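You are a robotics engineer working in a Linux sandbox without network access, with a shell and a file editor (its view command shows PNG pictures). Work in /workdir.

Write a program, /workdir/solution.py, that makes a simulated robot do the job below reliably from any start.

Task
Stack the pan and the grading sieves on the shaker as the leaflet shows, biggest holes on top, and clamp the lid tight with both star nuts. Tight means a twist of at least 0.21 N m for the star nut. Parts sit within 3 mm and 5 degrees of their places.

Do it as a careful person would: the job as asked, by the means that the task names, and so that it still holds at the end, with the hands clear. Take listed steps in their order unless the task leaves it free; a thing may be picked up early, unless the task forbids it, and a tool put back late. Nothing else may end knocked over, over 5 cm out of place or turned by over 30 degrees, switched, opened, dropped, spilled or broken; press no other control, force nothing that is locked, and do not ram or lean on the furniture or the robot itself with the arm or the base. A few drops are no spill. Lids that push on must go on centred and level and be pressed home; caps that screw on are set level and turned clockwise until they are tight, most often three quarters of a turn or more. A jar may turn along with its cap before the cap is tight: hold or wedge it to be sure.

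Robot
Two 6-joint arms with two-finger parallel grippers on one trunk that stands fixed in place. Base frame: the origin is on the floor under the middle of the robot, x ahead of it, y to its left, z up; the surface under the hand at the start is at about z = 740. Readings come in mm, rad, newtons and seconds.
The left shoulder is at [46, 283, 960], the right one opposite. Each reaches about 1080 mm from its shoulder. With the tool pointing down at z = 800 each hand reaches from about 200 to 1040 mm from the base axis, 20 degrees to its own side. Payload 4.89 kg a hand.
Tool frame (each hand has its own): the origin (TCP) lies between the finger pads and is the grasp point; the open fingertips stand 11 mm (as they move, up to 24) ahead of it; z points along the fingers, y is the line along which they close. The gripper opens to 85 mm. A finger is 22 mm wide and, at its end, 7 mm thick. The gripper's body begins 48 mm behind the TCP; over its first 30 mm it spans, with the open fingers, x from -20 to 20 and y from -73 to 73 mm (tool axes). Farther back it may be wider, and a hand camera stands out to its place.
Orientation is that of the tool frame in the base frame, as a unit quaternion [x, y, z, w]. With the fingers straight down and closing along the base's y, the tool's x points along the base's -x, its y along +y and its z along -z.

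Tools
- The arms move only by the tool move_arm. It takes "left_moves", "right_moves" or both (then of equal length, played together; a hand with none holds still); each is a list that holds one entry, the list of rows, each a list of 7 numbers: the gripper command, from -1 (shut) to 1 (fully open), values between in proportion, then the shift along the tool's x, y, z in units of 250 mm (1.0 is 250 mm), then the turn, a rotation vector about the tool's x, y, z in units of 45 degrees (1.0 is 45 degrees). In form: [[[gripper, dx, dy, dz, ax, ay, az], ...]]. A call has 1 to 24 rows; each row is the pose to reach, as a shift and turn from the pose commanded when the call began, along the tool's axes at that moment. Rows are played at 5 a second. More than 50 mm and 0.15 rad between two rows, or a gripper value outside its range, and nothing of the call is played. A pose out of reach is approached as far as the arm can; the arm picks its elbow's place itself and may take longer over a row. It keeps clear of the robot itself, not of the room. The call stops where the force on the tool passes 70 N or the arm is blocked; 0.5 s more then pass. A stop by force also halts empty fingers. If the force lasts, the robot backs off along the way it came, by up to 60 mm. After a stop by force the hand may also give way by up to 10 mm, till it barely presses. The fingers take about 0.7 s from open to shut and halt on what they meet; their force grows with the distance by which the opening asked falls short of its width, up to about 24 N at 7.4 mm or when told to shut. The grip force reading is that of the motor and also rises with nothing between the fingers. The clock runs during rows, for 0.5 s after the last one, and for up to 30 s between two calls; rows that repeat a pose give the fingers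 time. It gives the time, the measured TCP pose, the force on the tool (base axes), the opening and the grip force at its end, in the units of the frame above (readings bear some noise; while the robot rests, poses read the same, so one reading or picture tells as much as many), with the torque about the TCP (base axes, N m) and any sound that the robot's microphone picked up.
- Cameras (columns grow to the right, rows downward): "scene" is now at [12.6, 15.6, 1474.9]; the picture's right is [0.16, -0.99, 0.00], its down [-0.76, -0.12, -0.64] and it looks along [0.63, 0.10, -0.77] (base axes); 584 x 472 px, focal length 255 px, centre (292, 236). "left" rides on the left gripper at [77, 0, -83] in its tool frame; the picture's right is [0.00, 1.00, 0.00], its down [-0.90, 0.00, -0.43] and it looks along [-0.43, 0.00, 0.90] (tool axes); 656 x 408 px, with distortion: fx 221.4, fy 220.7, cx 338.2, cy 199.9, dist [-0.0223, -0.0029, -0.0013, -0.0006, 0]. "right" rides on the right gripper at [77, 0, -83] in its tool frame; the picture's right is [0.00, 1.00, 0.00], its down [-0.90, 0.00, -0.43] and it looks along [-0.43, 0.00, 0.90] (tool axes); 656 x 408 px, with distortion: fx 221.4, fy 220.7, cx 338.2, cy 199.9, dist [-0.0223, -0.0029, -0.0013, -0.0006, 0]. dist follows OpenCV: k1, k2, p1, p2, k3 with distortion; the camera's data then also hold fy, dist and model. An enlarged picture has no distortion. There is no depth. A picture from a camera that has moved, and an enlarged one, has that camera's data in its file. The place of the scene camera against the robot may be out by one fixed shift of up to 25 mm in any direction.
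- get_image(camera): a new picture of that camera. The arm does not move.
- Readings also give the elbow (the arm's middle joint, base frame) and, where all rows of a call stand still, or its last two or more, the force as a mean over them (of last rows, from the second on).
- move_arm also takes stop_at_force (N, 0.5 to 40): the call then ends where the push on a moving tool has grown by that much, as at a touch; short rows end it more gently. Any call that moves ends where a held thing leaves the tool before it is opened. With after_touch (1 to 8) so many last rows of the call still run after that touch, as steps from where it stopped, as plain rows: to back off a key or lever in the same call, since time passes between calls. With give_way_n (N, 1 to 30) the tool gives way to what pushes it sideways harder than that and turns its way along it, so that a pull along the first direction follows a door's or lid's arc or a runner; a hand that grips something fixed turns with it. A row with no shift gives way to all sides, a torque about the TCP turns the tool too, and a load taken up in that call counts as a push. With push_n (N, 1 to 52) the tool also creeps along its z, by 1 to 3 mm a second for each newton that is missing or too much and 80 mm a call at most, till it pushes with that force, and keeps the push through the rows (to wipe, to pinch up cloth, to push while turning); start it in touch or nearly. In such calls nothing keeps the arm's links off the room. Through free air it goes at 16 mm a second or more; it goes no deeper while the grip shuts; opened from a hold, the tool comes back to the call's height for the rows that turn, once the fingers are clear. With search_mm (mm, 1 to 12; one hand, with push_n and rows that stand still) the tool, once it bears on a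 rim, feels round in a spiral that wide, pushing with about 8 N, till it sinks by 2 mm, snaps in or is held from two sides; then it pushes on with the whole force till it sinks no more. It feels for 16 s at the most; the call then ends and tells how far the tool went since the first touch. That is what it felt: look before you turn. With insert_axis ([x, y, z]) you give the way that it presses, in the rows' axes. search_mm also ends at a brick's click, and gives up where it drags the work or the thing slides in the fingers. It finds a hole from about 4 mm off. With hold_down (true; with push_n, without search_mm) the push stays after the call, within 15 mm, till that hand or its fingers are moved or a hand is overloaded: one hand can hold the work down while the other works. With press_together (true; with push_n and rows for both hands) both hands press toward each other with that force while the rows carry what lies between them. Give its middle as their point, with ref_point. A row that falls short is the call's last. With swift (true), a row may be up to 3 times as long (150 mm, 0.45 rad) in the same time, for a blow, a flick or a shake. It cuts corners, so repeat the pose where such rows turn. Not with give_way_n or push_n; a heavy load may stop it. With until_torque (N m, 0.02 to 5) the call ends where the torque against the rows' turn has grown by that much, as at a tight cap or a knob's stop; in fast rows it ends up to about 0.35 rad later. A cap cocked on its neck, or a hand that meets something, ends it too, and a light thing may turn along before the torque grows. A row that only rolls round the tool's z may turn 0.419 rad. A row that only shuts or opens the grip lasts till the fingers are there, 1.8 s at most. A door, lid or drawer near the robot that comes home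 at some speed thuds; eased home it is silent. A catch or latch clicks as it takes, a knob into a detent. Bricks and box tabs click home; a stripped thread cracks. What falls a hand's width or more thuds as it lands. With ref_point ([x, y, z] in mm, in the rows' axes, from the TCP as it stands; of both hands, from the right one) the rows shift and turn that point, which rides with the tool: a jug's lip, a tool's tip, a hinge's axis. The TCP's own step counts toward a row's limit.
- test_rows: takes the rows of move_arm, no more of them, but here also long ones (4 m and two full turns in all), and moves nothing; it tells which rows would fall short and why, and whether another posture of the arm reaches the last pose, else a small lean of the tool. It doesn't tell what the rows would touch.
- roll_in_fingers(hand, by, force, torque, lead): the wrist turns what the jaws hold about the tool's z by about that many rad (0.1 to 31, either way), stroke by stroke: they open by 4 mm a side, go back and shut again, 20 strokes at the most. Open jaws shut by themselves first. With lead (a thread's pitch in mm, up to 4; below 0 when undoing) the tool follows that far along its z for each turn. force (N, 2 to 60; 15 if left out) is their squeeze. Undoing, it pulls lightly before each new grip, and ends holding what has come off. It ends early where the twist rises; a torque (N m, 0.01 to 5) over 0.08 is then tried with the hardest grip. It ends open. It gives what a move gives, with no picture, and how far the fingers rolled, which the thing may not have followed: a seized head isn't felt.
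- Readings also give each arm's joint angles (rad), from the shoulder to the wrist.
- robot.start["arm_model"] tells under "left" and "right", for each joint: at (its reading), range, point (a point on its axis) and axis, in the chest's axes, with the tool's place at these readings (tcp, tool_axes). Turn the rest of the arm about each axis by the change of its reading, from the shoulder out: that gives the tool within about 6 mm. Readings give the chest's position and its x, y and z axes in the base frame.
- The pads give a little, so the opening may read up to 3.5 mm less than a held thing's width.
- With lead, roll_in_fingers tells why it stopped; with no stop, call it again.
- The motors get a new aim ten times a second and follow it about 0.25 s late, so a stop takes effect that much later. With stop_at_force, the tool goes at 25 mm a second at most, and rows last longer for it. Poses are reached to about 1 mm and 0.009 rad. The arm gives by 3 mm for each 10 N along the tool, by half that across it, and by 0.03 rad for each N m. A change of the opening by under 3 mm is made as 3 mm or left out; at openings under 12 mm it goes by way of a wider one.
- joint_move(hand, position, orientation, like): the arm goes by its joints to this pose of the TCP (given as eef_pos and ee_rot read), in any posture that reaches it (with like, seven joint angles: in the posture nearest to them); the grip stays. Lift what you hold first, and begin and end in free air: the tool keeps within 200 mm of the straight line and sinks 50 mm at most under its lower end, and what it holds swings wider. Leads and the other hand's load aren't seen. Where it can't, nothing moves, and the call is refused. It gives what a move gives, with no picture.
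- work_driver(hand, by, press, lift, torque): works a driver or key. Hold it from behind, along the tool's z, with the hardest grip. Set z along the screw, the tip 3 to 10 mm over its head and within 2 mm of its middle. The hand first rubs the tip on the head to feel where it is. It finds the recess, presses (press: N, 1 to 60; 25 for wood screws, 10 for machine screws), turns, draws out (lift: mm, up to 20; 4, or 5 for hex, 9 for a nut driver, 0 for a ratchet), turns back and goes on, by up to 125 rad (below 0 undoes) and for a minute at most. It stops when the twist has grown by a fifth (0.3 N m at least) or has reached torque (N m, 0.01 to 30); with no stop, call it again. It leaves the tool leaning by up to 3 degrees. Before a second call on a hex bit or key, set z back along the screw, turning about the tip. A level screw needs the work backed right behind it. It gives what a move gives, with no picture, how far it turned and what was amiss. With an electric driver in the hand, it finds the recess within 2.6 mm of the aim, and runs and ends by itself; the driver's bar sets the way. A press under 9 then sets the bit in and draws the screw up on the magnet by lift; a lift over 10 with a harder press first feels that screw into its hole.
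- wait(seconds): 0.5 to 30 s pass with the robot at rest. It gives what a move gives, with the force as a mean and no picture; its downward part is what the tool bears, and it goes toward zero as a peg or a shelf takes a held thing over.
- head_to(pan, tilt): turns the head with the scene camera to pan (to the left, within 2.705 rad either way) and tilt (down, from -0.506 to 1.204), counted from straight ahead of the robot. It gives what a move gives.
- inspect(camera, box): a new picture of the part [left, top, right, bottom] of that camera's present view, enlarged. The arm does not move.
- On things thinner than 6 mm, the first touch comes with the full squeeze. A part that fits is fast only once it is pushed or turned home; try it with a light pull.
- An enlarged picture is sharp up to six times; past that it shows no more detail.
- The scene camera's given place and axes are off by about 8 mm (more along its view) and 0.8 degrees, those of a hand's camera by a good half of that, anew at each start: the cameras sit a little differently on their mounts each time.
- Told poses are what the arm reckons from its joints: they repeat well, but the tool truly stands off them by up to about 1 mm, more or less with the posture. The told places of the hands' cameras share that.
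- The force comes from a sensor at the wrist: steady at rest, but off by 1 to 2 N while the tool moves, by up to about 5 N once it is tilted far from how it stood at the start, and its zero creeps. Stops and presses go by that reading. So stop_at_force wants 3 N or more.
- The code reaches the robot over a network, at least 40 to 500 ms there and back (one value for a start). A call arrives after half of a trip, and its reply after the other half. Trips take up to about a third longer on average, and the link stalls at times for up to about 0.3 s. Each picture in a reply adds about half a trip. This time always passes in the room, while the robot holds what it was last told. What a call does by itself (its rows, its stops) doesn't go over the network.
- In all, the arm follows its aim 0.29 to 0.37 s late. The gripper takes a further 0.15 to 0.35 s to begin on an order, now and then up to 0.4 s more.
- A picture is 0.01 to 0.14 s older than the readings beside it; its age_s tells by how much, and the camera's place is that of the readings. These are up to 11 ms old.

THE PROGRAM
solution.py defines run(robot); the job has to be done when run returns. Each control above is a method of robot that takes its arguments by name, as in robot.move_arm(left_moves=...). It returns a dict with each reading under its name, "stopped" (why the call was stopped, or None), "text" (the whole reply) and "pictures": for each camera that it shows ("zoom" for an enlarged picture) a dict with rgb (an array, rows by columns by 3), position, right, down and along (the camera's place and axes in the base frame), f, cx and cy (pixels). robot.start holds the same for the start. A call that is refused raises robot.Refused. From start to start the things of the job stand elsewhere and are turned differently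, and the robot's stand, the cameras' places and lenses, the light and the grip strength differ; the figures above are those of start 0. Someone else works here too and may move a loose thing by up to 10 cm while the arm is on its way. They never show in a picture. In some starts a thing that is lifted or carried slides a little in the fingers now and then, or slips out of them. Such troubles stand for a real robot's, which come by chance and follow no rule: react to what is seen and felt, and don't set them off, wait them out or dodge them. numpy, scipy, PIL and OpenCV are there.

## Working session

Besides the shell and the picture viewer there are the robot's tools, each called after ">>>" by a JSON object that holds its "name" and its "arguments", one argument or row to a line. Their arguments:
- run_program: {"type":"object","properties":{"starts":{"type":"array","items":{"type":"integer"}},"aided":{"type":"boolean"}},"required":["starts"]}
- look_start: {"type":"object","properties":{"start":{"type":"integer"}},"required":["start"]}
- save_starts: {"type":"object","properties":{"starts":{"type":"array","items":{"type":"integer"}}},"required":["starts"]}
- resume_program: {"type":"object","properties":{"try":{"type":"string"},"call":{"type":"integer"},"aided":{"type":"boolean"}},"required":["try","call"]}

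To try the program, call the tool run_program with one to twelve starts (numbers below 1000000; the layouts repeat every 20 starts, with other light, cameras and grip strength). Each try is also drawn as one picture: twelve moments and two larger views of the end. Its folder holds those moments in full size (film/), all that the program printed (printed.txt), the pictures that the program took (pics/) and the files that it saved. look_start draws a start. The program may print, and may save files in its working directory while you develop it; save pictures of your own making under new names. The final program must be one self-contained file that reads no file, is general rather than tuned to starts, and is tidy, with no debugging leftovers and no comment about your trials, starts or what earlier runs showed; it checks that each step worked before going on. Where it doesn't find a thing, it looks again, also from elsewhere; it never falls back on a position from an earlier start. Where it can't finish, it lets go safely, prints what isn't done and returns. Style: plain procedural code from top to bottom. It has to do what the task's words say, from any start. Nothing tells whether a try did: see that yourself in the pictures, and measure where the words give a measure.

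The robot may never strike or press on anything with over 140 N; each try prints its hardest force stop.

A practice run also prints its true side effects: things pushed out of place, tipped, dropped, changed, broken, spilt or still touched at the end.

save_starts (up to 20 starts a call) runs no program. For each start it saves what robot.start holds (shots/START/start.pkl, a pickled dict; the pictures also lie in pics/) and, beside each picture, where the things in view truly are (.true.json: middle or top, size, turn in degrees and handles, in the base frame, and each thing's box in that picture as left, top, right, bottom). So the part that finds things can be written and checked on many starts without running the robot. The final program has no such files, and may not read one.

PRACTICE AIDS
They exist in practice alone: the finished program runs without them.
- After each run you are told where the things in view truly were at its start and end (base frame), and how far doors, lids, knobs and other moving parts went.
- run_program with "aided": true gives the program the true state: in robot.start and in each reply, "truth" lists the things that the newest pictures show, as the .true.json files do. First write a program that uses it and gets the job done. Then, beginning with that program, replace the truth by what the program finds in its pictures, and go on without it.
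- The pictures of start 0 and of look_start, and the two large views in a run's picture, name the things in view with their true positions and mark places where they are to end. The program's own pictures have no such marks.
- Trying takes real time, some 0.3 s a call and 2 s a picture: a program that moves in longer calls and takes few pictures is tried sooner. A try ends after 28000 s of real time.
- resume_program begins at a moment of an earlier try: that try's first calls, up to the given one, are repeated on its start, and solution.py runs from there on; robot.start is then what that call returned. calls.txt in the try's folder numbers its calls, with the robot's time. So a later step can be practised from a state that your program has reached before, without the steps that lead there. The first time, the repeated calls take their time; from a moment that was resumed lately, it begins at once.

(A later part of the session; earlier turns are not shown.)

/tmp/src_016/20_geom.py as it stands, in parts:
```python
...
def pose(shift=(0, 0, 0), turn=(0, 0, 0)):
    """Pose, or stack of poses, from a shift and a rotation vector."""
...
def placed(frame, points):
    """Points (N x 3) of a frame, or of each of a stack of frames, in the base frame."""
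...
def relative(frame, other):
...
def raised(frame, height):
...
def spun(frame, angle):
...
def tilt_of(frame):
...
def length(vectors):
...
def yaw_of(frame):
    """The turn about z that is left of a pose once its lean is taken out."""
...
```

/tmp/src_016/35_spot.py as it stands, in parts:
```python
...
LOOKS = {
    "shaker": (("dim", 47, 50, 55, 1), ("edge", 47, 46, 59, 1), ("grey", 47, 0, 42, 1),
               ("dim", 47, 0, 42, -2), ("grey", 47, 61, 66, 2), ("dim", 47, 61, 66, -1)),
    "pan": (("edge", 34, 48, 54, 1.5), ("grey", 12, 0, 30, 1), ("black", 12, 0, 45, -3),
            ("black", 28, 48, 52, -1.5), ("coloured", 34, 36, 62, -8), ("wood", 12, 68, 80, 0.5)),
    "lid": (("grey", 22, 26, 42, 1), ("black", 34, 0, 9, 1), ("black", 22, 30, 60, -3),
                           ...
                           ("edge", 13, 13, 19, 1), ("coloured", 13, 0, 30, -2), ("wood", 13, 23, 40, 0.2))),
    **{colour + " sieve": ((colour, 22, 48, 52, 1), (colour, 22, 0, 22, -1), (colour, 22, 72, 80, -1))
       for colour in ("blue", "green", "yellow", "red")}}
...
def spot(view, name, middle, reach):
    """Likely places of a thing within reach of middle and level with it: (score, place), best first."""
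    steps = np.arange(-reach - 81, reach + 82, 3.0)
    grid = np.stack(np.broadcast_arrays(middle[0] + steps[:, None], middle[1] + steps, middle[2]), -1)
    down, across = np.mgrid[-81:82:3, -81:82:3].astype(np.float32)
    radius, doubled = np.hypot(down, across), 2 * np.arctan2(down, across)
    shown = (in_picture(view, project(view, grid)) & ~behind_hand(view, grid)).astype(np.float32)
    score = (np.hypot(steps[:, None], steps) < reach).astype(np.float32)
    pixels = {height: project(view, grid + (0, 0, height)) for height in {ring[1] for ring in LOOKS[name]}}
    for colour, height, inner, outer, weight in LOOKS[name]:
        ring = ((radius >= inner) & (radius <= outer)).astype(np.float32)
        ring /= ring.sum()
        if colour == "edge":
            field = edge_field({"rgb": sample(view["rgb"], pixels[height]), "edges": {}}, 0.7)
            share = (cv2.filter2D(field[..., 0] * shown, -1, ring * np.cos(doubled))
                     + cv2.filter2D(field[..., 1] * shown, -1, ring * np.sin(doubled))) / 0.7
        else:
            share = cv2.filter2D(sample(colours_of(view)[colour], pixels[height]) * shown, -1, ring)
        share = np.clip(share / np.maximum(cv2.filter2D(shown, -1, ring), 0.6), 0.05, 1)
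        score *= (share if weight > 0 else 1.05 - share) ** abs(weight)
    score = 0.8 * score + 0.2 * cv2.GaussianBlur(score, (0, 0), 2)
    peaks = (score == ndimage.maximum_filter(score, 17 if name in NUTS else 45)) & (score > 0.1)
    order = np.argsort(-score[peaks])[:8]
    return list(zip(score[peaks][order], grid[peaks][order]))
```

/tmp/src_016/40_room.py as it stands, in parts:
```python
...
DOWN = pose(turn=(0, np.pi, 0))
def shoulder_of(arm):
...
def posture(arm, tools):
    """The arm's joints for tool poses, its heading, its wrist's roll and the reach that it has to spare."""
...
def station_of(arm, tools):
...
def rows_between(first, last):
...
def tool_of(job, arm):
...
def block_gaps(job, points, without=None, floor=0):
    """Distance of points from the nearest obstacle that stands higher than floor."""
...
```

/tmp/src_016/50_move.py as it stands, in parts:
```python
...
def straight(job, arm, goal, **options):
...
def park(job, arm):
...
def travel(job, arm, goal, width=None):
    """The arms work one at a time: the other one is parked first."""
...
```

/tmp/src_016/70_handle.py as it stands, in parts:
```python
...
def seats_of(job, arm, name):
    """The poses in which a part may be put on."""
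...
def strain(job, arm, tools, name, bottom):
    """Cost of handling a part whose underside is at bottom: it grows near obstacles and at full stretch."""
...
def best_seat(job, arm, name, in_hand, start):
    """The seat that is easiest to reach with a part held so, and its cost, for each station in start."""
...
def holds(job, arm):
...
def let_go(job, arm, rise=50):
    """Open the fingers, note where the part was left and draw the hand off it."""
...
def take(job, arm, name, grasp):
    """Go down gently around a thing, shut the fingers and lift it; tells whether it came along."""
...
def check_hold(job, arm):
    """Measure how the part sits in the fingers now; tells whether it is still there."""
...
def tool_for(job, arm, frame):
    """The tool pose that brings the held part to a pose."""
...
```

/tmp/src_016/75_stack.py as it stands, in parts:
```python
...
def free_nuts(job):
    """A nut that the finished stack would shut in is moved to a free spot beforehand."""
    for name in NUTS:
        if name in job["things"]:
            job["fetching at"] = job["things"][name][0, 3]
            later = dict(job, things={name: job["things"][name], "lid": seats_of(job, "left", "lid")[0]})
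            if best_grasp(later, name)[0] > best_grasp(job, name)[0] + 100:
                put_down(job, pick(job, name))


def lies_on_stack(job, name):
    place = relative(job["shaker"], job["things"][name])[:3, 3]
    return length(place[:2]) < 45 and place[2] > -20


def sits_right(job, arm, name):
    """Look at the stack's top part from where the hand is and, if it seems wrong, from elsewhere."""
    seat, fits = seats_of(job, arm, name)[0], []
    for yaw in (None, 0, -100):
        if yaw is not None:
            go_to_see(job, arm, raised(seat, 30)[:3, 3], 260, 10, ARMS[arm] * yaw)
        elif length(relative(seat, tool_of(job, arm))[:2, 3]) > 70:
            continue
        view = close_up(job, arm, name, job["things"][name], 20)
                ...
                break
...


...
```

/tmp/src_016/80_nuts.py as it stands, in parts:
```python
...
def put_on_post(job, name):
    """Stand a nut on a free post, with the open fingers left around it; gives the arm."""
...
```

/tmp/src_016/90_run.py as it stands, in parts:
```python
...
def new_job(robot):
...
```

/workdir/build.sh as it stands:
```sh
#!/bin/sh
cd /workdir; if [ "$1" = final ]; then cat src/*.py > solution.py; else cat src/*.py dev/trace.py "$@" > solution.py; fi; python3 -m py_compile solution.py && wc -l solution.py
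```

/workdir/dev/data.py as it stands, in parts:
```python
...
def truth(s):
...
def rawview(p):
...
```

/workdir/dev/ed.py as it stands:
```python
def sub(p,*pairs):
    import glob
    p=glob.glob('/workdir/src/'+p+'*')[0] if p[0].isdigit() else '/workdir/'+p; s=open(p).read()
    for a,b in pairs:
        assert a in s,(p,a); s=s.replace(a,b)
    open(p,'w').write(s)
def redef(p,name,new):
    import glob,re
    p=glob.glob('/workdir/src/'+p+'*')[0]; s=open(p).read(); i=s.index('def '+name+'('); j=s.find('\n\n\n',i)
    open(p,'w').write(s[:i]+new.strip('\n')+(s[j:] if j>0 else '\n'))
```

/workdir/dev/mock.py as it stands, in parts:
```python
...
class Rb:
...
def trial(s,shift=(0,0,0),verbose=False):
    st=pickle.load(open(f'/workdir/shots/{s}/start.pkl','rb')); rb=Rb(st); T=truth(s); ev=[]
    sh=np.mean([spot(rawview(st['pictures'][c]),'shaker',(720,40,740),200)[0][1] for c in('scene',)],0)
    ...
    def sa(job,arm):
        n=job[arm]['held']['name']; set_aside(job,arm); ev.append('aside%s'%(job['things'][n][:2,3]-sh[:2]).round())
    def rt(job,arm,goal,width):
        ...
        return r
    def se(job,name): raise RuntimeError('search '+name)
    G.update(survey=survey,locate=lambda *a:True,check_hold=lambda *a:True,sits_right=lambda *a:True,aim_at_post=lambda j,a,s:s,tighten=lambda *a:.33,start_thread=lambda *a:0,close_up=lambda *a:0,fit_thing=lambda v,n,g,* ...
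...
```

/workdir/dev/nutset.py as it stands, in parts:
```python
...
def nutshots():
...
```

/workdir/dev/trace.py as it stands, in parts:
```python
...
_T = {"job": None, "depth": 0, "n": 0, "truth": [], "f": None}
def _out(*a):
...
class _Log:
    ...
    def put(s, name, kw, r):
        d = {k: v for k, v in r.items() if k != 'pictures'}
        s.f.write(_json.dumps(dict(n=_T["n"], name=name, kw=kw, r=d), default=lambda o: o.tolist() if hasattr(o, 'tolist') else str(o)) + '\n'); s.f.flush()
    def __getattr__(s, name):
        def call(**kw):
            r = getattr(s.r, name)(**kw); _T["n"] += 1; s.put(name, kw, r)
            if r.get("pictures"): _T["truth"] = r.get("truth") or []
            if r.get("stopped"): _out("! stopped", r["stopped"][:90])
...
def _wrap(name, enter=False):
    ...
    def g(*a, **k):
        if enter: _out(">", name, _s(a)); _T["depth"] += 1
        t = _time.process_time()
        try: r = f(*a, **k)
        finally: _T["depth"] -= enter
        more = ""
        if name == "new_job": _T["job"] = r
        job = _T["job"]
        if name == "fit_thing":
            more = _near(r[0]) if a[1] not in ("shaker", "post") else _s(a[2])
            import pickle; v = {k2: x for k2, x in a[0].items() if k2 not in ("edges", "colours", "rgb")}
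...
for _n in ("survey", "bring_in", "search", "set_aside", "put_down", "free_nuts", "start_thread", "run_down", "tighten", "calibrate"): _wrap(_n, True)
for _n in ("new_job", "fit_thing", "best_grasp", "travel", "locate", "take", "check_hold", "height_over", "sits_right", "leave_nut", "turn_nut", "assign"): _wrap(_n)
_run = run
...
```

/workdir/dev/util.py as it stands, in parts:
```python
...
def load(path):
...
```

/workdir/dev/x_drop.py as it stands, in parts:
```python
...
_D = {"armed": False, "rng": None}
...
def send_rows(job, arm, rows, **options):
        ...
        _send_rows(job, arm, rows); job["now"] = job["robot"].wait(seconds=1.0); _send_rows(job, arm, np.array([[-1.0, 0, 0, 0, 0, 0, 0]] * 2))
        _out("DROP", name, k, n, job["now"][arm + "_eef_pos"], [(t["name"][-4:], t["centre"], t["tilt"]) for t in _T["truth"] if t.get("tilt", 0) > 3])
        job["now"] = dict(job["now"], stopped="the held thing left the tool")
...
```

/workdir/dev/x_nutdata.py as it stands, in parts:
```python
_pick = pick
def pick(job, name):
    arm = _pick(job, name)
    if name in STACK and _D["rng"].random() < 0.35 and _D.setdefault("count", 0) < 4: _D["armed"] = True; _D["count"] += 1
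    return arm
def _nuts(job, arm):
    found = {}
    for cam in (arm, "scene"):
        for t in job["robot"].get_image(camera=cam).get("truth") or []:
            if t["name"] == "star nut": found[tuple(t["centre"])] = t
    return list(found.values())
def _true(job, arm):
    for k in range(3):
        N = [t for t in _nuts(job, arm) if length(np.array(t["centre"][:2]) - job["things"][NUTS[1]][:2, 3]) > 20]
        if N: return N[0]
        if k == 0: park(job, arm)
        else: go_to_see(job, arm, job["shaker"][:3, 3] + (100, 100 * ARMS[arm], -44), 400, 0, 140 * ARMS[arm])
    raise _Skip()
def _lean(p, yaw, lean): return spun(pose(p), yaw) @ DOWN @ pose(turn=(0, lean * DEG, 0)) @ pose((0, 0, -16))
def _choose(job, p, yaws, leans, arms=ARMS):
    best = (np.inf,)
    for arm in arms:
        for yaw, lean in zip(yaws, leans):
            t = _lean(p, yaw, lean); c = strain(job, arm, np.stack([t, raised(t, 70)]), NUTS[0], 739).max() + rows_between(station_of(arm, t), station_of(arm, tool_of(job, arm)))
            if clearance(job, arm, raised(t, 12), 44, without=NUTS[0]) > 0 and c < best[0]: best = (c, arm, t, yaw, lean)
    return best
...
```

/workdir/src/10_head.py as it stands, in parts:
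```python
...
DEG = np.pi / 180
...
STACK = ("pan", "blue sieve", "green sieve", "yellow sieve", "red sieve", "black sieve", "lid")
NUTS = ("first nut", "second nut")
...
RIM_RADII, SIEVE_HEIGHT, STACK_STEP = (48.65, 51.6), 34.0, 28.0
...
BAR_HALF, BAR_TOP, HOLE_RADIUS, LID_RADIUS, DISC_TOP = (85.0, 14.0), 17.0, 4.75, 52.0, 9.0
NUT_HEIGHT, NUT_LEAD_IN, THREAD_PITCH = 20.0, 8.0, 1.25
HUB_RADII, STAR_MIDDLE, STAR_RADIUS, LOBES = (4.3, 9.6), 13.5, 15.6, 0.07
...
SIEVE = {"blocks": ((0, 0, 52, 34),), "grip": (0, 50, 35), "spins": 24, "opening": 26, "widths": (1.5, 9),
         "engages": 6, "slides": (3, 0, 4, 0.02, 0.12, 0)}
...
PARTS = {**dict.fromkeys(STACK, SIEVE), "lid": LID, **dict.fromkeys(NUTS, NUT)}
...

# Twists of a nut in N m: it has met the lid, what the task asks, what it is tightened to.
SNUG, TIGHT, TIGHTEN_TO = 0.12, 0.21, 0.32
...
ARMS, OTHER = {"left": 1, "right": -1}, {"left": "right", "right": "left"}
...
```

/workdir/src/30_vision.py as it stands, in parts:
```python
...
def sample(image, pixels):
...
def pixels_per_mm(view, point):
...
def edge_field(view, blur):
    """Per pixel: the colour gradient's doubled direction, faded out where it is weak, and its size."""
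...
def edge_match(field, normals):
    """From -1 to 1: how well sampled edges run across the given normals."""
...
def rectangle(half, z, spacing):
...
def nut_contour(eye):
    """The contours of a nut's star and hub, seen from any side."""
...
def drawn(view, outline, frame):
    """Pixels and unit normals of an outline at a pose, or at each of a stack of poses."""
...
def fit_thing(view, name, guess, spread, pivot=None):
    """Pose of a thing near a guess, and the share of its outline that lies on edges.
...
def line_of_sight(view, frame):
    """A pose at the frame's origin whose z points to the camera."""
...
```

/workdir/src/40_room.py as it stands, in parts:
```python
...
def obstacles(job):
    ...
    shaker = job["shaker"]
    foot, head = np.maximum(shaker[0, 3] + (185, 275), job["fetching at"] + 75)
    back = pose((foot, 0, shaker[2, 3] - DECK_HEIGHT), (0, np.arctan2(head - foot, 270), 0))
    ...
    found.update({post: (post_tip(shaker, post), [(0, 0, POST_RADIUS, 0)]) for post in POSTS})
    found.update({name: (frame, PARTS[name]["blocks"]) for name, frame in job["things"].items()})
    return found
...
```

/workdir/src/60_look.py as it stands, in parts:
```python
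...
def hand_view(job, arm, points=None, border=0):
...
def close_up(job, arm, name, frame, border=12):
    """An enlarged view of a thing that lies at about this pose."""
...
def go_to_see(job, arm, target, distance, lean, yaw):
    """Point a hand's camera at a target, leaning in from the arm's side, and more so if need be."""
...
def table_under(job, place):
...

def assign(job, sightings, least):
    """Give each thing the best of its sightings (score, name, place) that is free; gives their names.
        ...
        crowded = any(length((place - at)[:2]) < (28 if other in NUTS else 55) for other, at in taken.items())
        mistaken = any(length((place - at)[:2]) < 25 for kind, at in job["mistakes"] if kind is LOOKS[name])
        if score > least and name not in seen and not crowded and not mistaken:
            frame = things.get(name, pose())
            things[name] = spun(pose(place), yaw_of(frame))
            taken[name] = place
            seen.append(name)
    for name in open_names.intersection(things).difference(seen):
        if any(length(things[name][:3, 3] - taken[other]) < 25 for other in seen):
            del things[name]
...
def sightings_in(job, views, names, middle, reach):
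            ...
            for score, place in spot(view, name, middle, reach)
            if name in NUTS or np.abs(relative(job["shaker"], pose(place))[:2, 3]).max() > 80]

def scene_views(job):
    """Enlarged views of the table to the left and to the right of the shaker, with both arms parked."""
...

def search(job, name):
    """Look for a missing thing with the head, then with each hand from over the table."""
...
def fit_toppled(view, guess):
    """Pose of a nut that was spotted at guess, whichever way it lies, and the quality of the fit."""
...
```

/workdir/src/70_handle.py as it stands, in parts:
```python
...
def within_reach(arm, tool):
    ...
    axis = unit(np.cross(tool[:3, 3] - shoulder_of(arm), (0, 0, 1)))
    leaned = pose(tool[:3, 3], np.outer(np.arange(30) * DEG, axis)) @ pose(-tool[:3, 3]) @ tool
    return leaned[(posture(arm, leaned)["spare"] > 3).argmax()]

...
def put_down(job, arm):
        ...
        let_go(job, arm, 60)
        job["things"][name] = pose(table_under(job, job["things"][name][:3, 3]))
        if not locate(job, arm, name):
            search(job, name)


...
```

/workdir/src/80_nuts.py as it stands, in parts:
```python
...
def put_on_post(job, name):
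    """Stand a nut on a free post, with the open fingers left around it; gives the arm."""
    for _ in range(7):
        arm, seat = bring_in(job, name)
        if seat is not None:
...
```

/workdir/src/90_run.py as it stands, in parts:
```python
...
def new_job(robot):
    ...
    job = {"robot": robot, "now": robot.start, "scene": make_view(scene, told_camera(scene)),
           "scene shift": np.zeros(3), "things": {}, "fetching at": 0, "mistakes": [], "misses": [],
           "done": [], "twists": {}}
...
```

View /tmp/a.png

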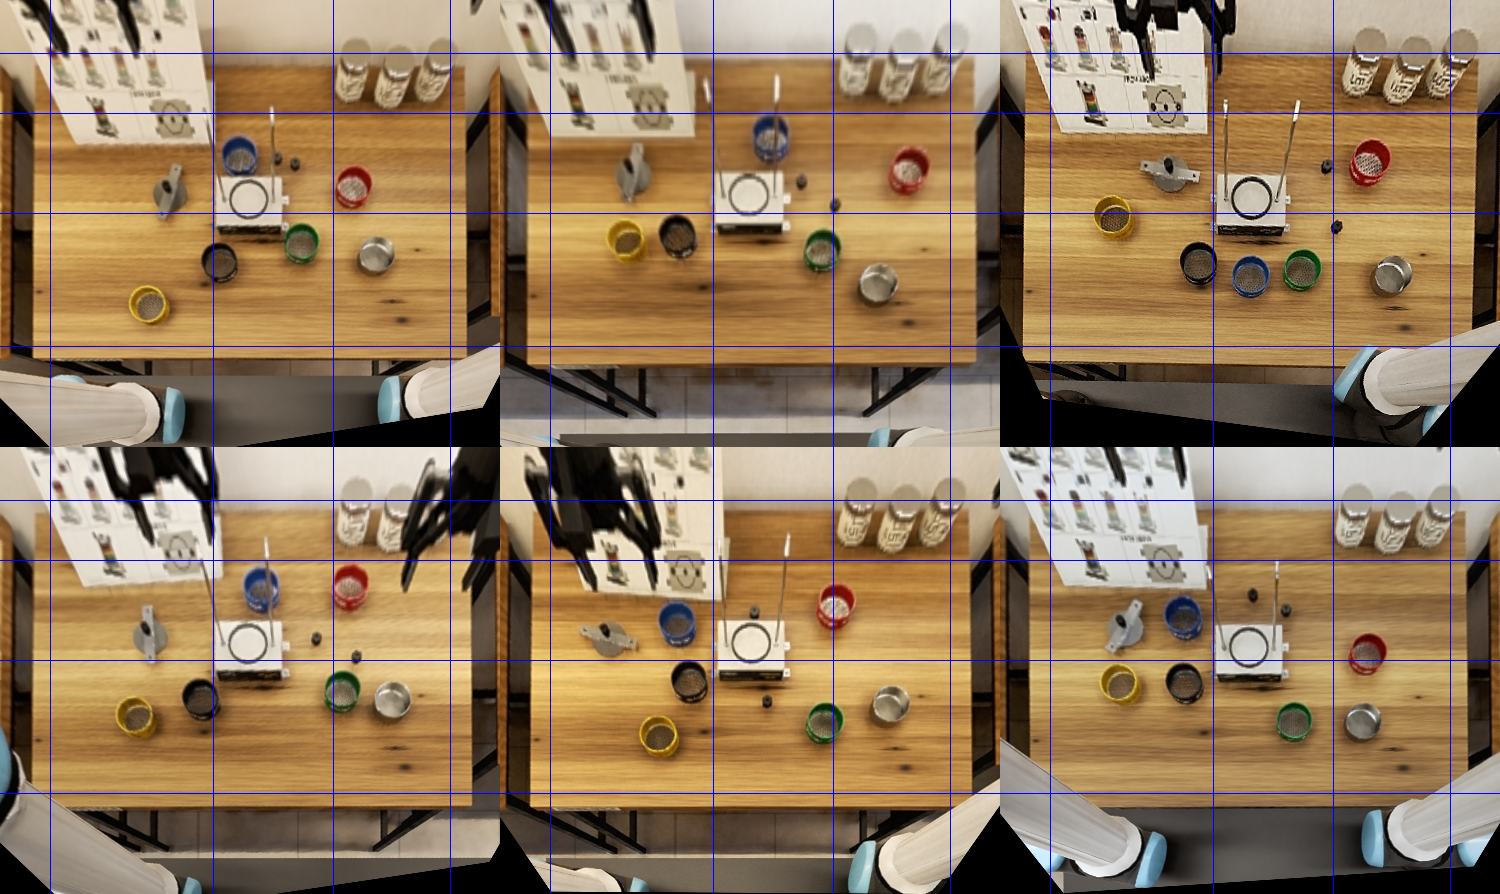

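```bash
cd /workdir/dev; python3 - <<'E'
from ed import *
import re
sub('10',('''# Twists of a nut''','''# The hand's greatest lean near the table, and how far ahead of the TCP the pads hold a thing.
LEAN_LIMIT, PAD_DEPTH = 45 * DEG, 16.0

# Twists of a nut'''))
sub('35',('''    **{colour + " sieve"''','''    "toppled nut": (("black", 13, 0, 16, 0.7), ("dim", 13, 0, 15, 1), ("black", 13, 23, 30, -3),
                    ("edge", 13, 12, 19, 1), ("grey", 13, 0, 12, -0.5)),
    **{colour + " sieve"'''),('17 if name in NUTS else 45','17 if "nut" in name else 45'))
s=open('/workdir/src/35_spot.py').read()
open('/workdir/src/35_spot.py','w').write(s+'''

def ring_name(view, place):
    """Which sieve's colour shows at a place; the pan has none of them."""
    scores = {name: max([0] + [score for score, _ in spot(view, name, place, 15)]) for name in STACK[1:-1]}
    return max(scores, key=scores.get) if max(scores.values()) > 0.18 else "pan"
''')
s=open('/workdir/src/20_geom.py').read()
open('/workdir/src/20_geom.py','w').write(s+'''

def toppled(name, frame):
    return name in NUTS and tilt_of(frame) > 20 * DEG


def star_height(tilt):
    """How high the middle of a nut's star is over what the nut lies on."""
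    on_hub = HUB_RADII[1] * np.sin(tilt) + STAR_MIDDLE * np.cos(tilt)
    return max(on_hub, STAR_RADIUS * np.sin(tilt) + (NUT_HEIGHT - STAR_MIDDLE) * abs(np.cos(tilt)))


def resting(foot, tilt, spin):
    """Pose of a nut that lies with its star over the level pose foot."""
    return spun(foot @ pose((0, 0, star_height(tilt)), (0, tilt, 0)), spin) @ pose((0, 0, -STAR_MIDDLE))


def footing(name, frame):
    """The level pose under the star of a toppled nut; for anything else its own pose."""
    if not toppled(name, frame):
        return frame
    return pose(placed(frame, [(0, 0, STAR_MIDDLE)])[0] - (0, 0, star_height(tilt_of(frame))))
''')
sub('40',('''job["fetching at"] + 75)''','''min(job["fetching at"] + 75, shaker[0, 3] + 335))'''),
('''{name: (frame, PARTS[name]["blocks"])''','''{name: (footing(name, frame), PARTS[name]["blocks"])'''))

s=open('/workdir/src/60_look.py').read()
i=s.index('def search(')
open('/workdir/src/60_look.py','w').write(s[:i]+'''def fit_toppled(view, foot):
    """Pose of a nut that lies on its side or upside down near the level pose foot, and the fit's quality."""
    turns = [(np.pi / 2, yaw * DEG) for yaw in range(0, 360, 15)] + [(np.pi, 0)]
    shifts = pose([(x, y, 0) for x in range(-14, 15, 2) for y in range(-14, 15, 2) if x * x + y * y < 220])
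    field, ranked = edge_field(view, max(1.5, round(0.8 * pixels_per_mm(view, foot[:3, 3]), 1))), []
    for frame in [resting(spun(foot, yaw), tilt, spin * DEG) for tilt, yaw in turns for spin in (0, 20, 40)]:
        pixels, normals = drawn(view, nut_contour(relative(frame, view["camera"])[:3, 3]), shifts @ frame)
        score = edge_match(sample(field, pixels), normals).mean(1)
        ranked.append((score.max(), shifts[score.argmax()] @ frame))
    fits = []
    for _, frame in sorted(ranked, key=lambda entry: -entry[0])[:4]:
        for spread in ((1.5, 1.5, 2, 0.2, 0.2, 0.2), (0.5, 0.5, 2, 0.05, 0.05, 0.05)):
            pivot = line_of_sight(view, frame @ pose((0, 0, STAR_MIDDLE)))
            frame, quality = fit_thing(view, "toppled nut", frame, spread, pivot)
        fits.append((frame, quality * (tilt_of(frame) > 50 * DEG)))
    frame, quality = max(fits, key=lambda fit: fit[1])
    floats, sight = (footing(NUTS[0], frame) - foot)[2, 3], line_of_sight(view, frame)[:3, 2]
    return pose(-sight * floats / sight[2] * (abs(floats) < 7)) @ frame, quality


def fit_lying(view, name, guess):
    """Pose of a thing that was spotted at guess: as guessed if that fits, else at any height and lean."""
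    if name == "lid":
        turned = spun(guess, np.arange(0, 180, 2) * DEG)
        pixels, normals = drawn(view, rectangle(BAR_HALF, BAR_TOP, 4), turned)
        guess = turned[edge_match(sample(edge_field(view, 5), pixels), normals).mean(1).argmax()]
    spin = 0.3 if name in NUTS else 0.06
    best = fit_thing(view, name, guess, (3, 3, 0.7, 0.005, 0.005, spin))
    for lift, wide in ((0, (5, 5, 12, 0.12, 0.12, spin)), (15, (8, 8, 20, 0.3, 0.3, 0.3))):
        if best[1] < 0.7:
            frame = pose(lift * line_of_sight(view, guess)[:3, 2]) @ guess
            for spread in (wide, (1, 1, 3, 0.04, 0.04, 0.04)):
                frame, quality = fit_thing(view, name, frame, spread, line_of_sight(view, frame @ pose((0, 0, 20))))
            if quality > best[1] + 0.12 and tilt_of(frame) < 50 * DEG:
                best = frame, quality
    if name in NUTS:
        frame, quality = fit_toppled(view, guess)
        if quality > min(best[1] + 0.1, 0.68 if tilt_of(frame) > 150 * DEG else 1):
            best = frame, quality
    return best


def guesses_for(job, view, name, middle, reach):
    """Where a view seems to show a thing, on the table or on top of something: (score, pose), best first."""
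    table, last = table_under(job, middle), footing(name, job["things"].get(name, pose()))
    stack = DECK_HEIGHT + STACK_STEP * min(len(job["done"]), len(STACK) - 1) + DISC_TOP
    guesses = [(0.5, last)] if last[2, 3] > table[2] + 5 else []
    for height in (0, DECK_HEIGHT if name in NUTS else SIEVE_HEIGHT, stack):
        for score, place in spot(view, "toppled nut" if name in NUTS else name, table + (0, 0, height), reach):
            if not height:
                guesses.append((score + 0.3 * (length(place - last[:3, 3]) < 25), pose(place)))
            elif block_gaps(job, place, name, place[2] - 12) < (12 if name in NUTS else 45):
                guesses.append((0.7 * score, pose(place)))
    return sorted([guess for guess in guesses if has_room(job, name, guess[1])], key=lambda guess: -guess[0])


def has_room(job, name, frame):
    """No thing lies inside the shaker or the stack, and no nut where the other one is."""
    place, things = footing(name, frame)[:3, 3], job["things"]
    twins = [footing(other, things[other]) for other in things if {name, other} == set(NUTS)]
    built = {**job, "things": {other: things[other] for other in job["done"]}, "fetching at": place[0]}
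    return block_gaps(built, place) > -11 and all(length(twin[:3, 3] - place) > 22 for twin in twins)


def locate(job, arm, name, middle, reach):
    """Enlarge what may be the thing until its outline fits, and note its neighbours; tells whether it did."""
    things, view = job["things"], hand_view(job, arm)
    for score, guess in guesses_for(job, view, name, middle, reach)[:4]:
        frame, quality = fit_lying(close_up(job, arm, name, guess, 45 if name == "lid" else 20), name, guess)
        if (quality > 0.6 - 0.16 * min(score, 1) and has_room(job, name, frame)
                and (PARTS[name] is not SIEVE or on_stack(job, frame) or ring_name(view, frame[:3, 3]) == name)):
            things[name] = frame
            near = {other: at[:3, 3] for other, at in things.items()
                    if other != name and other not in job["done"] and length((at - frame)[:3, 3]) < 220}
            assign(job, [(score, other, place) for other, at in near.items()
                         for score, place in spot(view, other, table_under(job, at), 135)], 0.4)
            return True
    return False


def look_over(job, name, target):
    """Look for a thing from high over a place, with the hand of that side if it gets there."""
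    for arm in sorted(ARMS, key=lambda arm: ARMS[arm] * (job["shaker"][1, 3] - target[1])):
        if go_to_see(job, arm, target, 400, 0, ARMS[arm] * 140):
            return locate(job, arm, name, target, 400)
    return False


def search(job, name, last=None):
    """Look for a missing thing around its last place, where the head sees something like it, then all over."""
    middle = table_under(job, job["shaker"][:3, 3])
    if last is not None and look_over(job, name, table_under(job, last)):
        return
    hints = sightings_in(job, scene_views(job), ["toppled nut" if name in NUTS else name], middle, 700)
    targets = [place for score, _, place in sorted(hints, key=lambda hint: -hint[0])
               if score > 0.25 and has_room(job, name, pose(place))][:2]
    targets += [middle + (ahead, side * aside, 0) for side in (1, -1)
                for ahead, aside in ((-220, 130), (70, 120), (0, 380))]
    if not any(look_over(job, name, target) for target in targets):
        job["things"].pop(name, None)
        raise RuntimeError(f"the {name} cannot be found")
''')
sub('60',('''        if any(length(things[name][:3, 3] - taken[other]) < 25 for other in seen):''','''        if any(length(things[name][:3, 3] - at) < 25 for at in taken.values()):'''),
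('''        mistaken = any(length((place - at)[:2]) < 25 for kind, at in job["mistakes"] if kind is LOOKS[name])
''',''),(' and not crowded and not mistaken',' and not crowded'),
('''            frame = things.get(name, pose())
            things[name] = spun(pose(place), yaw_of(frame))
''','''            things[name] = spun(pose(place), yaw_of(things.get(name, pose())))
'''),('if name in NUTS or np.abs(relative','if "nut" in name or np.abs(relative'),
('def assign(','''def on_stack(job, frame):
    place = relative(job["shaker"], frame)[:3, 3]
    return length(place[:2]) < 45 and place[2] > -20


def assign('''))
sub('90',(' "mistakes": [],',''))
s=open('/workdir/src/75_stack.py').read(); i=s.index('def lies_on_stack'); j=s.index('def sits_right')
open('/workdir/src/75_stack.py','w').write((s[:i]+s[j:]).replace('lies_on_stack(job, name)','on_stack(job, job["things"][name])'))

redef('70','best_grasp','''
def leaned(pads, lean):
    """The tool pose that has its pads at the pose pads, leaned about the line along which they close."""
    return pads @ pose(turn=(0, lean, 0)) @ pose((0, 0, -PAD_DEPTH))


def lifting_strain(job, arm, tools, name, bottom):
    return strain(job, arm, np.stack([raised(tools, height) for height in (0, 35, 70)]), name, bottom).max(0)


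def effort(job, arm, tools):
    """Cost of getting to grasps, the more so where they have failed before."""
    stations = station_of(arm, tools)
    way = rows_between(station_of(arm, raised(tool_of(job, arm), -70)), stations)
    failed = sum(rows_between(station_of(arm, miss), stations) < 1.2 for miss in job["misses"])
    return 1.2 * way + 12 * job[arm]["parked"] + 150 * failed


def righting_grasp(job, name):
    """A toppled nut is taken across its star, with the hand leaned toward its top as far as there is room."""
    frame = job["things"][name]
    foot, choices = footing(name, frame), [(np.inf, None, None)]
    turned = spun(foot, np.arctan2(frame[1, 2], frame[0, 2]) + np.arange(24) * 15 * DEG) @ DOWN
    for lean in np.array([1, -1, 0.8, -0.8, 0.5, -0.5, 0.25, -0.25, 0]) * LEAN_LIMIT:
        tools = leaned(raised(turned, max(star_height(tilt_of(frame)), 10 + 7 * np.sin(abs(lean)))), lean)
        in_hand = DOWN @ relative(tools, frame)
        for arm in ARMS:
            cost = lifting_strain(job, arm, tools, name, foot[2, 3]) + effort(job, arm, tools) + 150 * tilt_of(in_hand)
            cost[np.abs(in_hand[:, 1, 2]) > 0.2] = np.inf
            choices.append((cost.min(), arm, tools[cost.argmin()]))
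    return min(choices, key=lambda choice: choice[0])


def best_grasp(job, name):
    """Cost, arm and tool pose of the best way to take a thing: upright and fit for its seat if that can be."""
    part, frame = PARTS[name], job["things"][name]
    if toppled(name, frame):
        return righting_grasp(job, name)
    turned = spun(frame, np.linspace(0, 2 * np.pi, part["spins"], endpoint=False))
    choices = [(np.inf, None, None)]
    for lean in np.array([0, 8, -8, 15, -15, 23, -23, 32, -32, 42, -42]) * DEG:
        for flip in (0, np.pi) if part is SIEVE else (0,):
            grip = leaned(spun(raised(pose(part["grip"]), 9 * np.sin(abs(lean)) - PAD_DEPTH), flip) @ DOWN, lean)
            tools = turned @ grip
            for arm in ARMS:
                cost = lifting_strain(job, arm, tools, name, frame[2, 3])
                if np.isfinite(cost).any():
                    cost += np.minimum(best_seat(job, arm, name, np.linalg.inv(grip), station_of(arm, tools))[1], 350)
                    cost += effort(job, arm, tools) + (40 + 60 * abs(lean)) * (lean != 0)
                    choices.append((cost.min(), arm, tools[cost.argmin()]))
        if min(choice[0] for choice in choices) < 90:
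            break
    return min(choices, key=lambda choice: choice[0])
''')
redef('70','pick','''
def pick(job, name):
    """Take a thing up, looking again until it lies where the hand is; gives the arm that holds it."""
    if name not in job["things"]:
        search(job, name)
    for _ in range(12):
        last = footing(name, job["things"][name])[:3, 3]
        job["fetching at"] = last[0]
        _, arm, grasp = best_grasp(job, name)
        if arm is None:
            search(job, name, last)
        elif not (travel(job, arm, raised(grasp, 70), PARTS[name]["opening"]) and locate(job, arm, name, last, 135)):
            job["misses"].append(grasp)
            search(job, name, last)
        else:
            _, best_arm, grasp = best_grasp(job, name)
            if best_arm == arm:
                off = station_of(arm, raised(grasp, 70)) - station_of(arm, tool_of(job, arm))
                if length(off[:3]) < 30 and length(off[3:]) < 35 * DEG:
                    if take(job, arm, name, grasp):
                        return arm
                    job["misses"].append(grasp)
    raise RuntimeError(f"no hand can take the {name} where it lies")
''')
redef('70','set_aside','''
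def rest_pose(held):
    """How a held part is stood on the table, and the tool pose from which it can be taken on from there.

    A toppled nut is turned toward upright by quarter turns, as far as the hand can lean.
    """
    askew = tilt_of(DOWN @ held["pose"])
    if held["name"] not in NUTS or askew <= LEAN_LIMIT:
        return pose(), np.linalg.inv(held["pose"])
    quarters = np.ceil((askew - LEAN_LIMIT - 12 * DEG) / (np.pi / 2))
    rests = resting(pose(), max(quarters * np.pi / 2, askew - LEAN_LIMIT), np.arange(360) * DEG)
    tools = rests @ np.linalg.inv(held["pose"])
    best = (tilt_of(tools @ DOWN) + 3 * np.abs(tools[:, 2, 1])).argmin()
    again = leaned(raised(DOWN, STAR_RADIUS), LEAN_LIMIT) if quarters == 1 else tools[best]
    return rests[best], again


def set_aside(job, arm):
    """Put the held part down on a free spot among the parts' first places that both hands reach."""
    held, first = job[arm]["held"], job["first places"]
    name, (rest, again) = held["name"], rest_pose(held)
    spots = (first[:, None] + np.linspace(0, 0.5, 4)[:, None, None, None] * (first - first[:, None])).reshape(-1, 3)
    spots[:, 2] = table = job[arm]["shaker"][2, 3] - DECK_HEIGHT
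    room = block_gaps(job, spots, floor=table + 5) - max(block[0] + block[2] for block in PARTS[name]["blocks"])
    far = np.max([length((spots - shoulder_of(side))[:, :2]) for side in ARMS], 0)
    merit = (np.minimum(room, 70) - 0.5 * np.maximum(far - 780, 0) - 0.03 * length(spots - tool_of(job, arm)[:3, 3])
             - 0.2 * np.maximum(spots[:, 0] - job["shaker"][0, 3] + 120, 0))
    for index in [index for index in np.argsort(-merit) if room[index] > 15][:80]:
        feet = spun(pose(spots[index]), np.arange(24) * 15 * DEG)
        tools = tool_for(job, arm, feet @ rest)
        cost = np.maximum(*(lifting_strain(job, arm, poses, name, table) for poses in (tools, feet @ again)))
        cost += rows_between(station_of(arm, tool_of(job, arm)), station_of(arm, tools))
        frame = feet[cost.argmin()] @ rest
        if np.isfinite(cost.min()) and travel(job, arm, tool_for(job, arm, raised(frame, 70))):
            if not toppled(name, DOWN @ held["pose"]):
                check_hold(job, arm)
            if straight(job, arm, tool_for(job, arm, raised(frame, 15))):
                straight(job, arm, tool_for(job, arm, raised(frame, -2)), step=3, stop_at_force=4)
            if holds(job, arm):
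                let_go(job, arm, 70)
            return
        if not holds(job, arm):
            return
    raise RuntimeError(f"there is no free spot for the {name}")
''')
sub('70',('''        job["things"][name] = pose(table_under(job, job["things"][name][:3, 3]))
        if not locate(job, arm, name):
            search(job, name)
''','''        below = table_under(job, job["things"][name][:3, 3])
        job["things"][name] = pose(below)
        if not locate(job, arm, name, below, 400):
            search(job, name, below)
'''),('''    leaned = pose(tool[:3, 3], np.outer(np.arange(30) * DEG, axis)) @ pose(-tool[:3, 3]) @ tool
    return leaned[(posture(arm, leaned)["spare"] > 3).argmax()]''','''    tools = pose(tool[:3, 3], np.outer(np.arange(30) * DEG, axis)) @ pose(-tool[:3, 3]) @ tool
    return tools[(posture(arm, tools)["spare"] > 3).argmax()]'''))
sub('80',('''    for _ in range(7):
        arm, seat''','''    for _ in range(14):
        arm, seat'''))
sub('dev/mock.py',('def se(job,name):','def se(job,name,last=None):'))
E
cat > evalnut.py <<'E'
from nutset import *
rng=np.random.default_rng(1); ims=[]; ok=0
for id,tag,t,axis,v,w,sh,th in nutshots():
    s,n=map(int,id.split('#'))
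    if v['dist'] is not None or tag=='held' or (s==17 and n>410) or (s==8 and n>345): continue
    g=pose((*(np.array(t['centre'][:2])+rng.normal(size=2)*2),t['foot_top_z'][0] if t['tilt']!=90 else t['centre'][2]-15.6)); t0=time.time()
    F,q=fit_lying(v,NUTS[0],g); dt=time.time()-t0; e=placed(F,[(0,0,10)])[0]-t['centre']
    if q>.6 and abs(tilt_of(F)/DEG-t['tilt'])<6 and length(e)<4: ok+=1
    elif q>.3: print(id,tag,t['tilt'],'->%d q%.2f'%(tilt_of(F)/DEG,q),e.round(),'%.1fs'%dt,end=' | ')
print(ok)
E
python3 evalnut.py; sh mockall.sh
```

```text
0#217 drop 0 ->28 q1.00 [-6. 14. 17.] 2.8s | 0#233 drop 107 ->44 q1.00 [-30.  15.  -7.] 4.2s | 0#290 over 90 ->91 q0.74 [  4.  -1. -10.] 4.9s | 0#329 over 90 ->92 q0.43 [ 2. -1.  0.] 4.5s | 13#188 over 45 ->57 q0.53 [-1.  4. -3.] 4.2s | 13#195 drop 13 ->33 q0.69 [-4. -2. -3.] 3.9s | 13#200 over 13 ->20 q0.35 [  14.    9. -112.] 4.3s | 13#205 near 13 ->83 q0.50 [ 5. -2.  2.] 4.3s | 17#353 over 90 ->91 q0.72 [  1.   1. -11.] 4.5s | 17#369 drop 74 ->42 q0.39 [-28.  -2. -11.] 2.7s | 17#382 drop 0 ->32 q0.76 [-33.   5.  -0.] 3.9s | 2#231 near 16 ->14 q0.41 [ 17.  -1. -63.] 4.4s | 2#239 near 15 ->20 q0.31 [ 11.  -9. -39.] 4.5s | 6#240 drop 0 ->24 q0.77 [-10.  22. -10.] 4.1s | 69
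0 [670.  90.] 458s cpu 2s 6 6 50 pan:R blu:L gre:L yel:L red:R bla:R lid:L fir:R sec:R []
1 [720. 140.] 454s cpu 2s 6 6 51 pan:R blu:L gre:L yel:L red:R bla:R lid:L fir:L sec:L/8 []
2 [770.  40.] 451s cpu 1s 6 6 50 pan:R blu:L gre:R yel:R red:R bla:R lid:L fir:L sec:L []
3 [820.  40.] 492s cpu 2s 6 6 49 pan:R blu:R/42 gre:R yel:L red:R bla:L lid:L fir:R sec:R aside[-189. -125.] sec:L []
4 [670.  90.] 472s cpu 2s 6 6 50 sec:L/8 aside[-178.  174.] pan:R blu:L gre:L yel:L red:L bla:L lid:L fir:L sec:L []
5 [670.  40.] 450s cpu 2s 6 6 50 pan:R blu:R gre:R yel:R red:R bla:R lid:L fir:R sec:R []
6 [670. -60.] 454s cpu 1s 6 6 50 pan:R blu:R gre:R yel:L red:R bla:R lid:L fir:R sec:R []
7 [670.  40.] 450s cpu 2s 6 6 50 pan:R blu:L gre:L yel:L red:R bla:R lid:R fir:R/8 sec:R []
8 [670.  90.] 477s cpu 1s 6 6 50 pan:R blu:L gre:R yel:L red:R bla:R lid:L fir:L sec:R/8 []
9 [770. 140.] 478s cpu 2s 6 6 50 pan:R blu:L gre:L yel:L red:R bla:R lid:L fir:R sec:L/8 []
10 [770.  90.] 472s cpu 1s 6 6 50 pan:R blu:R gre:R yel:L red:R bla:R lid:L fir:R sec:L []
12 [670.  40.] 450s cpu 2s 6 6 50 pan:R blu:R gre:R yel:R red:R bla:R lid:L fir:R sec:R []
13 [770. -10.] 486s cpu 2s 6 6 49 pan:R blu:L gre:L yel:L red:R bla:R lid:L fir:L/32 aside[-173.   57.] fir:L sec:R []
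14 [770.  90.] 469s cpu 2s 6 6 50 pan:R blu:L gre:L yel:L red:R/15 bla:R lid:L fir:L/8 sec:R []
15 [670. -10.] 469s cpu 2s 6 6 50 pan:R blu:R gre:R yel:L red:R bla:R lid:L fir:L sec:R []
16 [620. -60.] 454s cpu 1s 6 6 50 pan:R blu:L gre:L yel:L red:R bla:R lid:L fir:R sec:R []
17 [620.  40.] 459s cpu 1s 6 6 50 pan:R blu:L gre:L yel:L red:L bla:L lid:L fir:L sec:R []
18 [720.  90.] 471s cpu 1s 6 6 50 pan:R blu:L gre:L yel:L red:R bla:R lid:L fir:R sec:L []
19 [620.  40.] 461s cpu 1s 6 6 50 pan:R blu:L gre:L yel:L red:L bla:L lid:L fir:L sec:R []
```

```bash
cd /workdir/dev; python3 - <<'E'
from ed import *
sub('60',('''            if quality > best[1] + 0.12 and tilt_of(frame) < 50 * DEG:
''','''            edge_on = tilt_of(relative(frame, line_of_sight(view, frame))) > 62 * DEG
            if quality > best[1] + 0.12 and tilt_of(frame) < 50 * DEG and not edge_on:
'''))
sub('dev/trace.py',('''            if r.get("pictures"): _T["truth"] = r.get("truth") or []''','''            _T["truth"] = r.get("truth") or []'''),
('''        if name == "fit_thing":
''','''        if name == "fit_thing" and _T.get("quiet"): return r
        if name in ("fit_thing", "fit_lying"):
'''),('''        t = _time.process_time()
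        try: r = f(*a, **k)
        finally: _T["depth"] -= enter
''','''        t = _time.process_time(); quiet = _T.get("quiet"); _T["quiet"] = quiet or name == "fit_lying"
        try: r = f(*a, **k)
        finally: _T["depth"] -= enter; _T["quiet"] = quiet
        if name == "guesses_for": _out("guesses", [(round(float(s), 2), *g[:3, 3].astype(int).tolist()) for s, g in r[:5]]); return r
        if name == "locate": a = a[:3]
'''),('"new_job", "fit_thing",','"new_job", "fit_thing", "fit_lying", "guesses_for", "ring_name",'))
sub('dev/x_drop.py',(''', [(t["name"][-4:], t["centre"], t["tilt"]) for t in _T["truth"] if t.get("tilt", 0) > 3])''',')'))
E
cat > x_slips.py <<'E'

_pick = pick
def pick(job, name):
    arm = _pick(job, name)
    if _D["rng"] is None: _D["rng"] = np.random.default_rng(int(job["shaker"][0, 3] * 1000) + 1); _D["n"] = {}
    kind = name in NUTS; upright = tilt_of(DOWN @ job[arm]["held"]["pose"]) < 0.2
    if upright and _D["n"].get(kind, 0) < (2 if kind else 3) and _D["rng"].random() < (0.9 if kind else 0.35):
        _D["armed"] = True; _D["n"][kind] = _D["n"].get(kind, 0) + 1
    return arm
E
python3 evalnut.py
cat > mock2.py <<'E'
"""Planning only: righting a nut from many places."""
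from mock import *
import mock
rng=np.random.default_rng(int(sys.argv[1]))
for k in range(16):
    s=int(rng.integers(20)); s+=s==11; st=pickle.load(open(f'/workdir/shots/{s}/start.pkl','rb')); rb=Rb(st); T=truth(s); ev=[]; rb.cur=NUTS[0]
    sh=spot(rawview(st['pictures']['scene']),'shaker',(720,40,740),200)[0][1]
    job=new_job(rb); job['shaker']=pose(sh+(0,0,44))
    for a in ARMS: job[a]['shaker']=job['shaker']; park(job,a)
    job['first places']=np.array([(*t['centre'][:2],740) for t in T]); job['things']={n:seats_of(job,'left',n)[0] for n in STACK}; job['done']=list(STACK)
    while True:
        p=rng.normal(size=2)*(130,190)+(-50,0)
        if block_gaps(job,sh+(*p,10),floor=745)>16: break
    tilt=rng.choice([90,180]); job['things'][NUTS[0]]=resting(pose(sh+(*p,0),(0,0,rng.uniform(0,7))),tilt*DEG,.3)
    def tk(job,arm,name,grasp): ev.append('%s t%d/%d'%(arm[0].upper(),round(tilt_of(job['things'][name])/DEG),round(tilt_of(grasp@DOWN)/DEG))); return take(job,arm,name,grasp)
    def sa(job,arm): set_aside(job,arm); ev.append('>%s'%(job['things'][NUTS[0]][:2,3]-sh[:2]).astype(int))
    def se(job,name,last=None): raise RuntimeError('search')
    G.update(locate=lambda *a:True,check_hold=lambda *a:True,aim_at_post=lambda j,a,s:s,take=tk,set_aside=sa,search=se)
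    t=time.time()
    try: put_on_post(job,NUTS[0])
    except RuntimeError as e: ev.append(e)
    print(s,p.astype(int),'%ds cpu%d'%(rb.t,time.time()-t),*ev[:12],rb.bad[:1])
E
python3 mock2.py 0
```

```text
0#217 drop 0 ->1 q0.45 [ 1.  2. -0.] 3.1s | 0#290 over 90 ->91 q0.74 [  4.  -1. -10.] 4.6s | 0#329 over 90 ->92 q0.43 [ 2. -1.  0.] 4.6s | 13#188 over 45 ->57 q0.53 [-1.  4. -3.] 4.4s | 13#200 over 13 ->20 q0.35 [  14.    9. -112.] 4.3s | 13#205 near 13 ->83 q0.50 [ 5. -2.  2.] 4.3s | 17#353 over 90 ->91 q0.72 [  1.   1. -11.] 4.3s | 17#369 drop 74 ->85 q0.49 [11. -3. -5.] 2.7s | 17#382 drop 0 ->0 q0.47 [ 1.  2. -0.] 4.0s | 2#231 near 16 ->14 q0.41 [ 17.  -1. -63.] 4.5s | 2#239 near 15 ->20 q0.31 [ 11.  -9. -39.] 4.6s | 70
17 [ -2 247] 69s cpu0 L t180/45 >[-155  -74] L t90/45 >[-155  -61] L t0/0 []
12 [-214 -118] 70s cpu0 R t180/45 >[-158 -115] R t90/45 >[-158 -128] R t0/0 []
7 [ -78 -236] 70s cpu0 R t180/45 >[-112 -206] R t90/45 >[-126 -202] R t0/0 []
1 [-91  78] 69s cpu0 L t180/45 >[-185   35] L t90/45 >[-194   26] L t0/0 []
8 [ 127 -126] 49s cpu0 R t90/45 >[-131 -217] R t0/0 []
5 [ -37 -141] 70s cpu0 R t180/45 >[-130 -179] R t90/45 >[-123 -191] R t0/0 []
7 [ -21 -191] 70s cpu0 R t180/45 >[-129 -189] R t90/45 >[-126 -202] R t0/0 []
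17 [-66 148] 48s cpu0 L t90/45 >[-155  -60] L t0/0 []
13 [146 255] 71s cpu0 L t180/45 >[-191  173] L t90/45 >[-204  170] L t0/0 []
15 [-90 277] 47s cpu0 L t90/45 >[-138  149] L t0/0 []
0 [120  67] 68s cpu0 L t90/23 >[-159   76] L t90/45 >[-159   89] L t0/0 []
15 [  35 -244] 70s cpu0 R t180/45 >[-103 -183] R t90/45 >[-151 -183] R t0/0 []
17 [  40 -224] 49s cpu0 R t90/36 >[-131 -229] R t9/9 []
12 [-202  330] 48s cpu0 L t90/45 >[-164  179] L t0/0 []
17 [-83 300] 48s cpu0 L t90/45 >[-155  -60] L t0/0 []
0 [-336    9] 48s cpu0 L t90/45 >[-228   67] L t0/0 []
```

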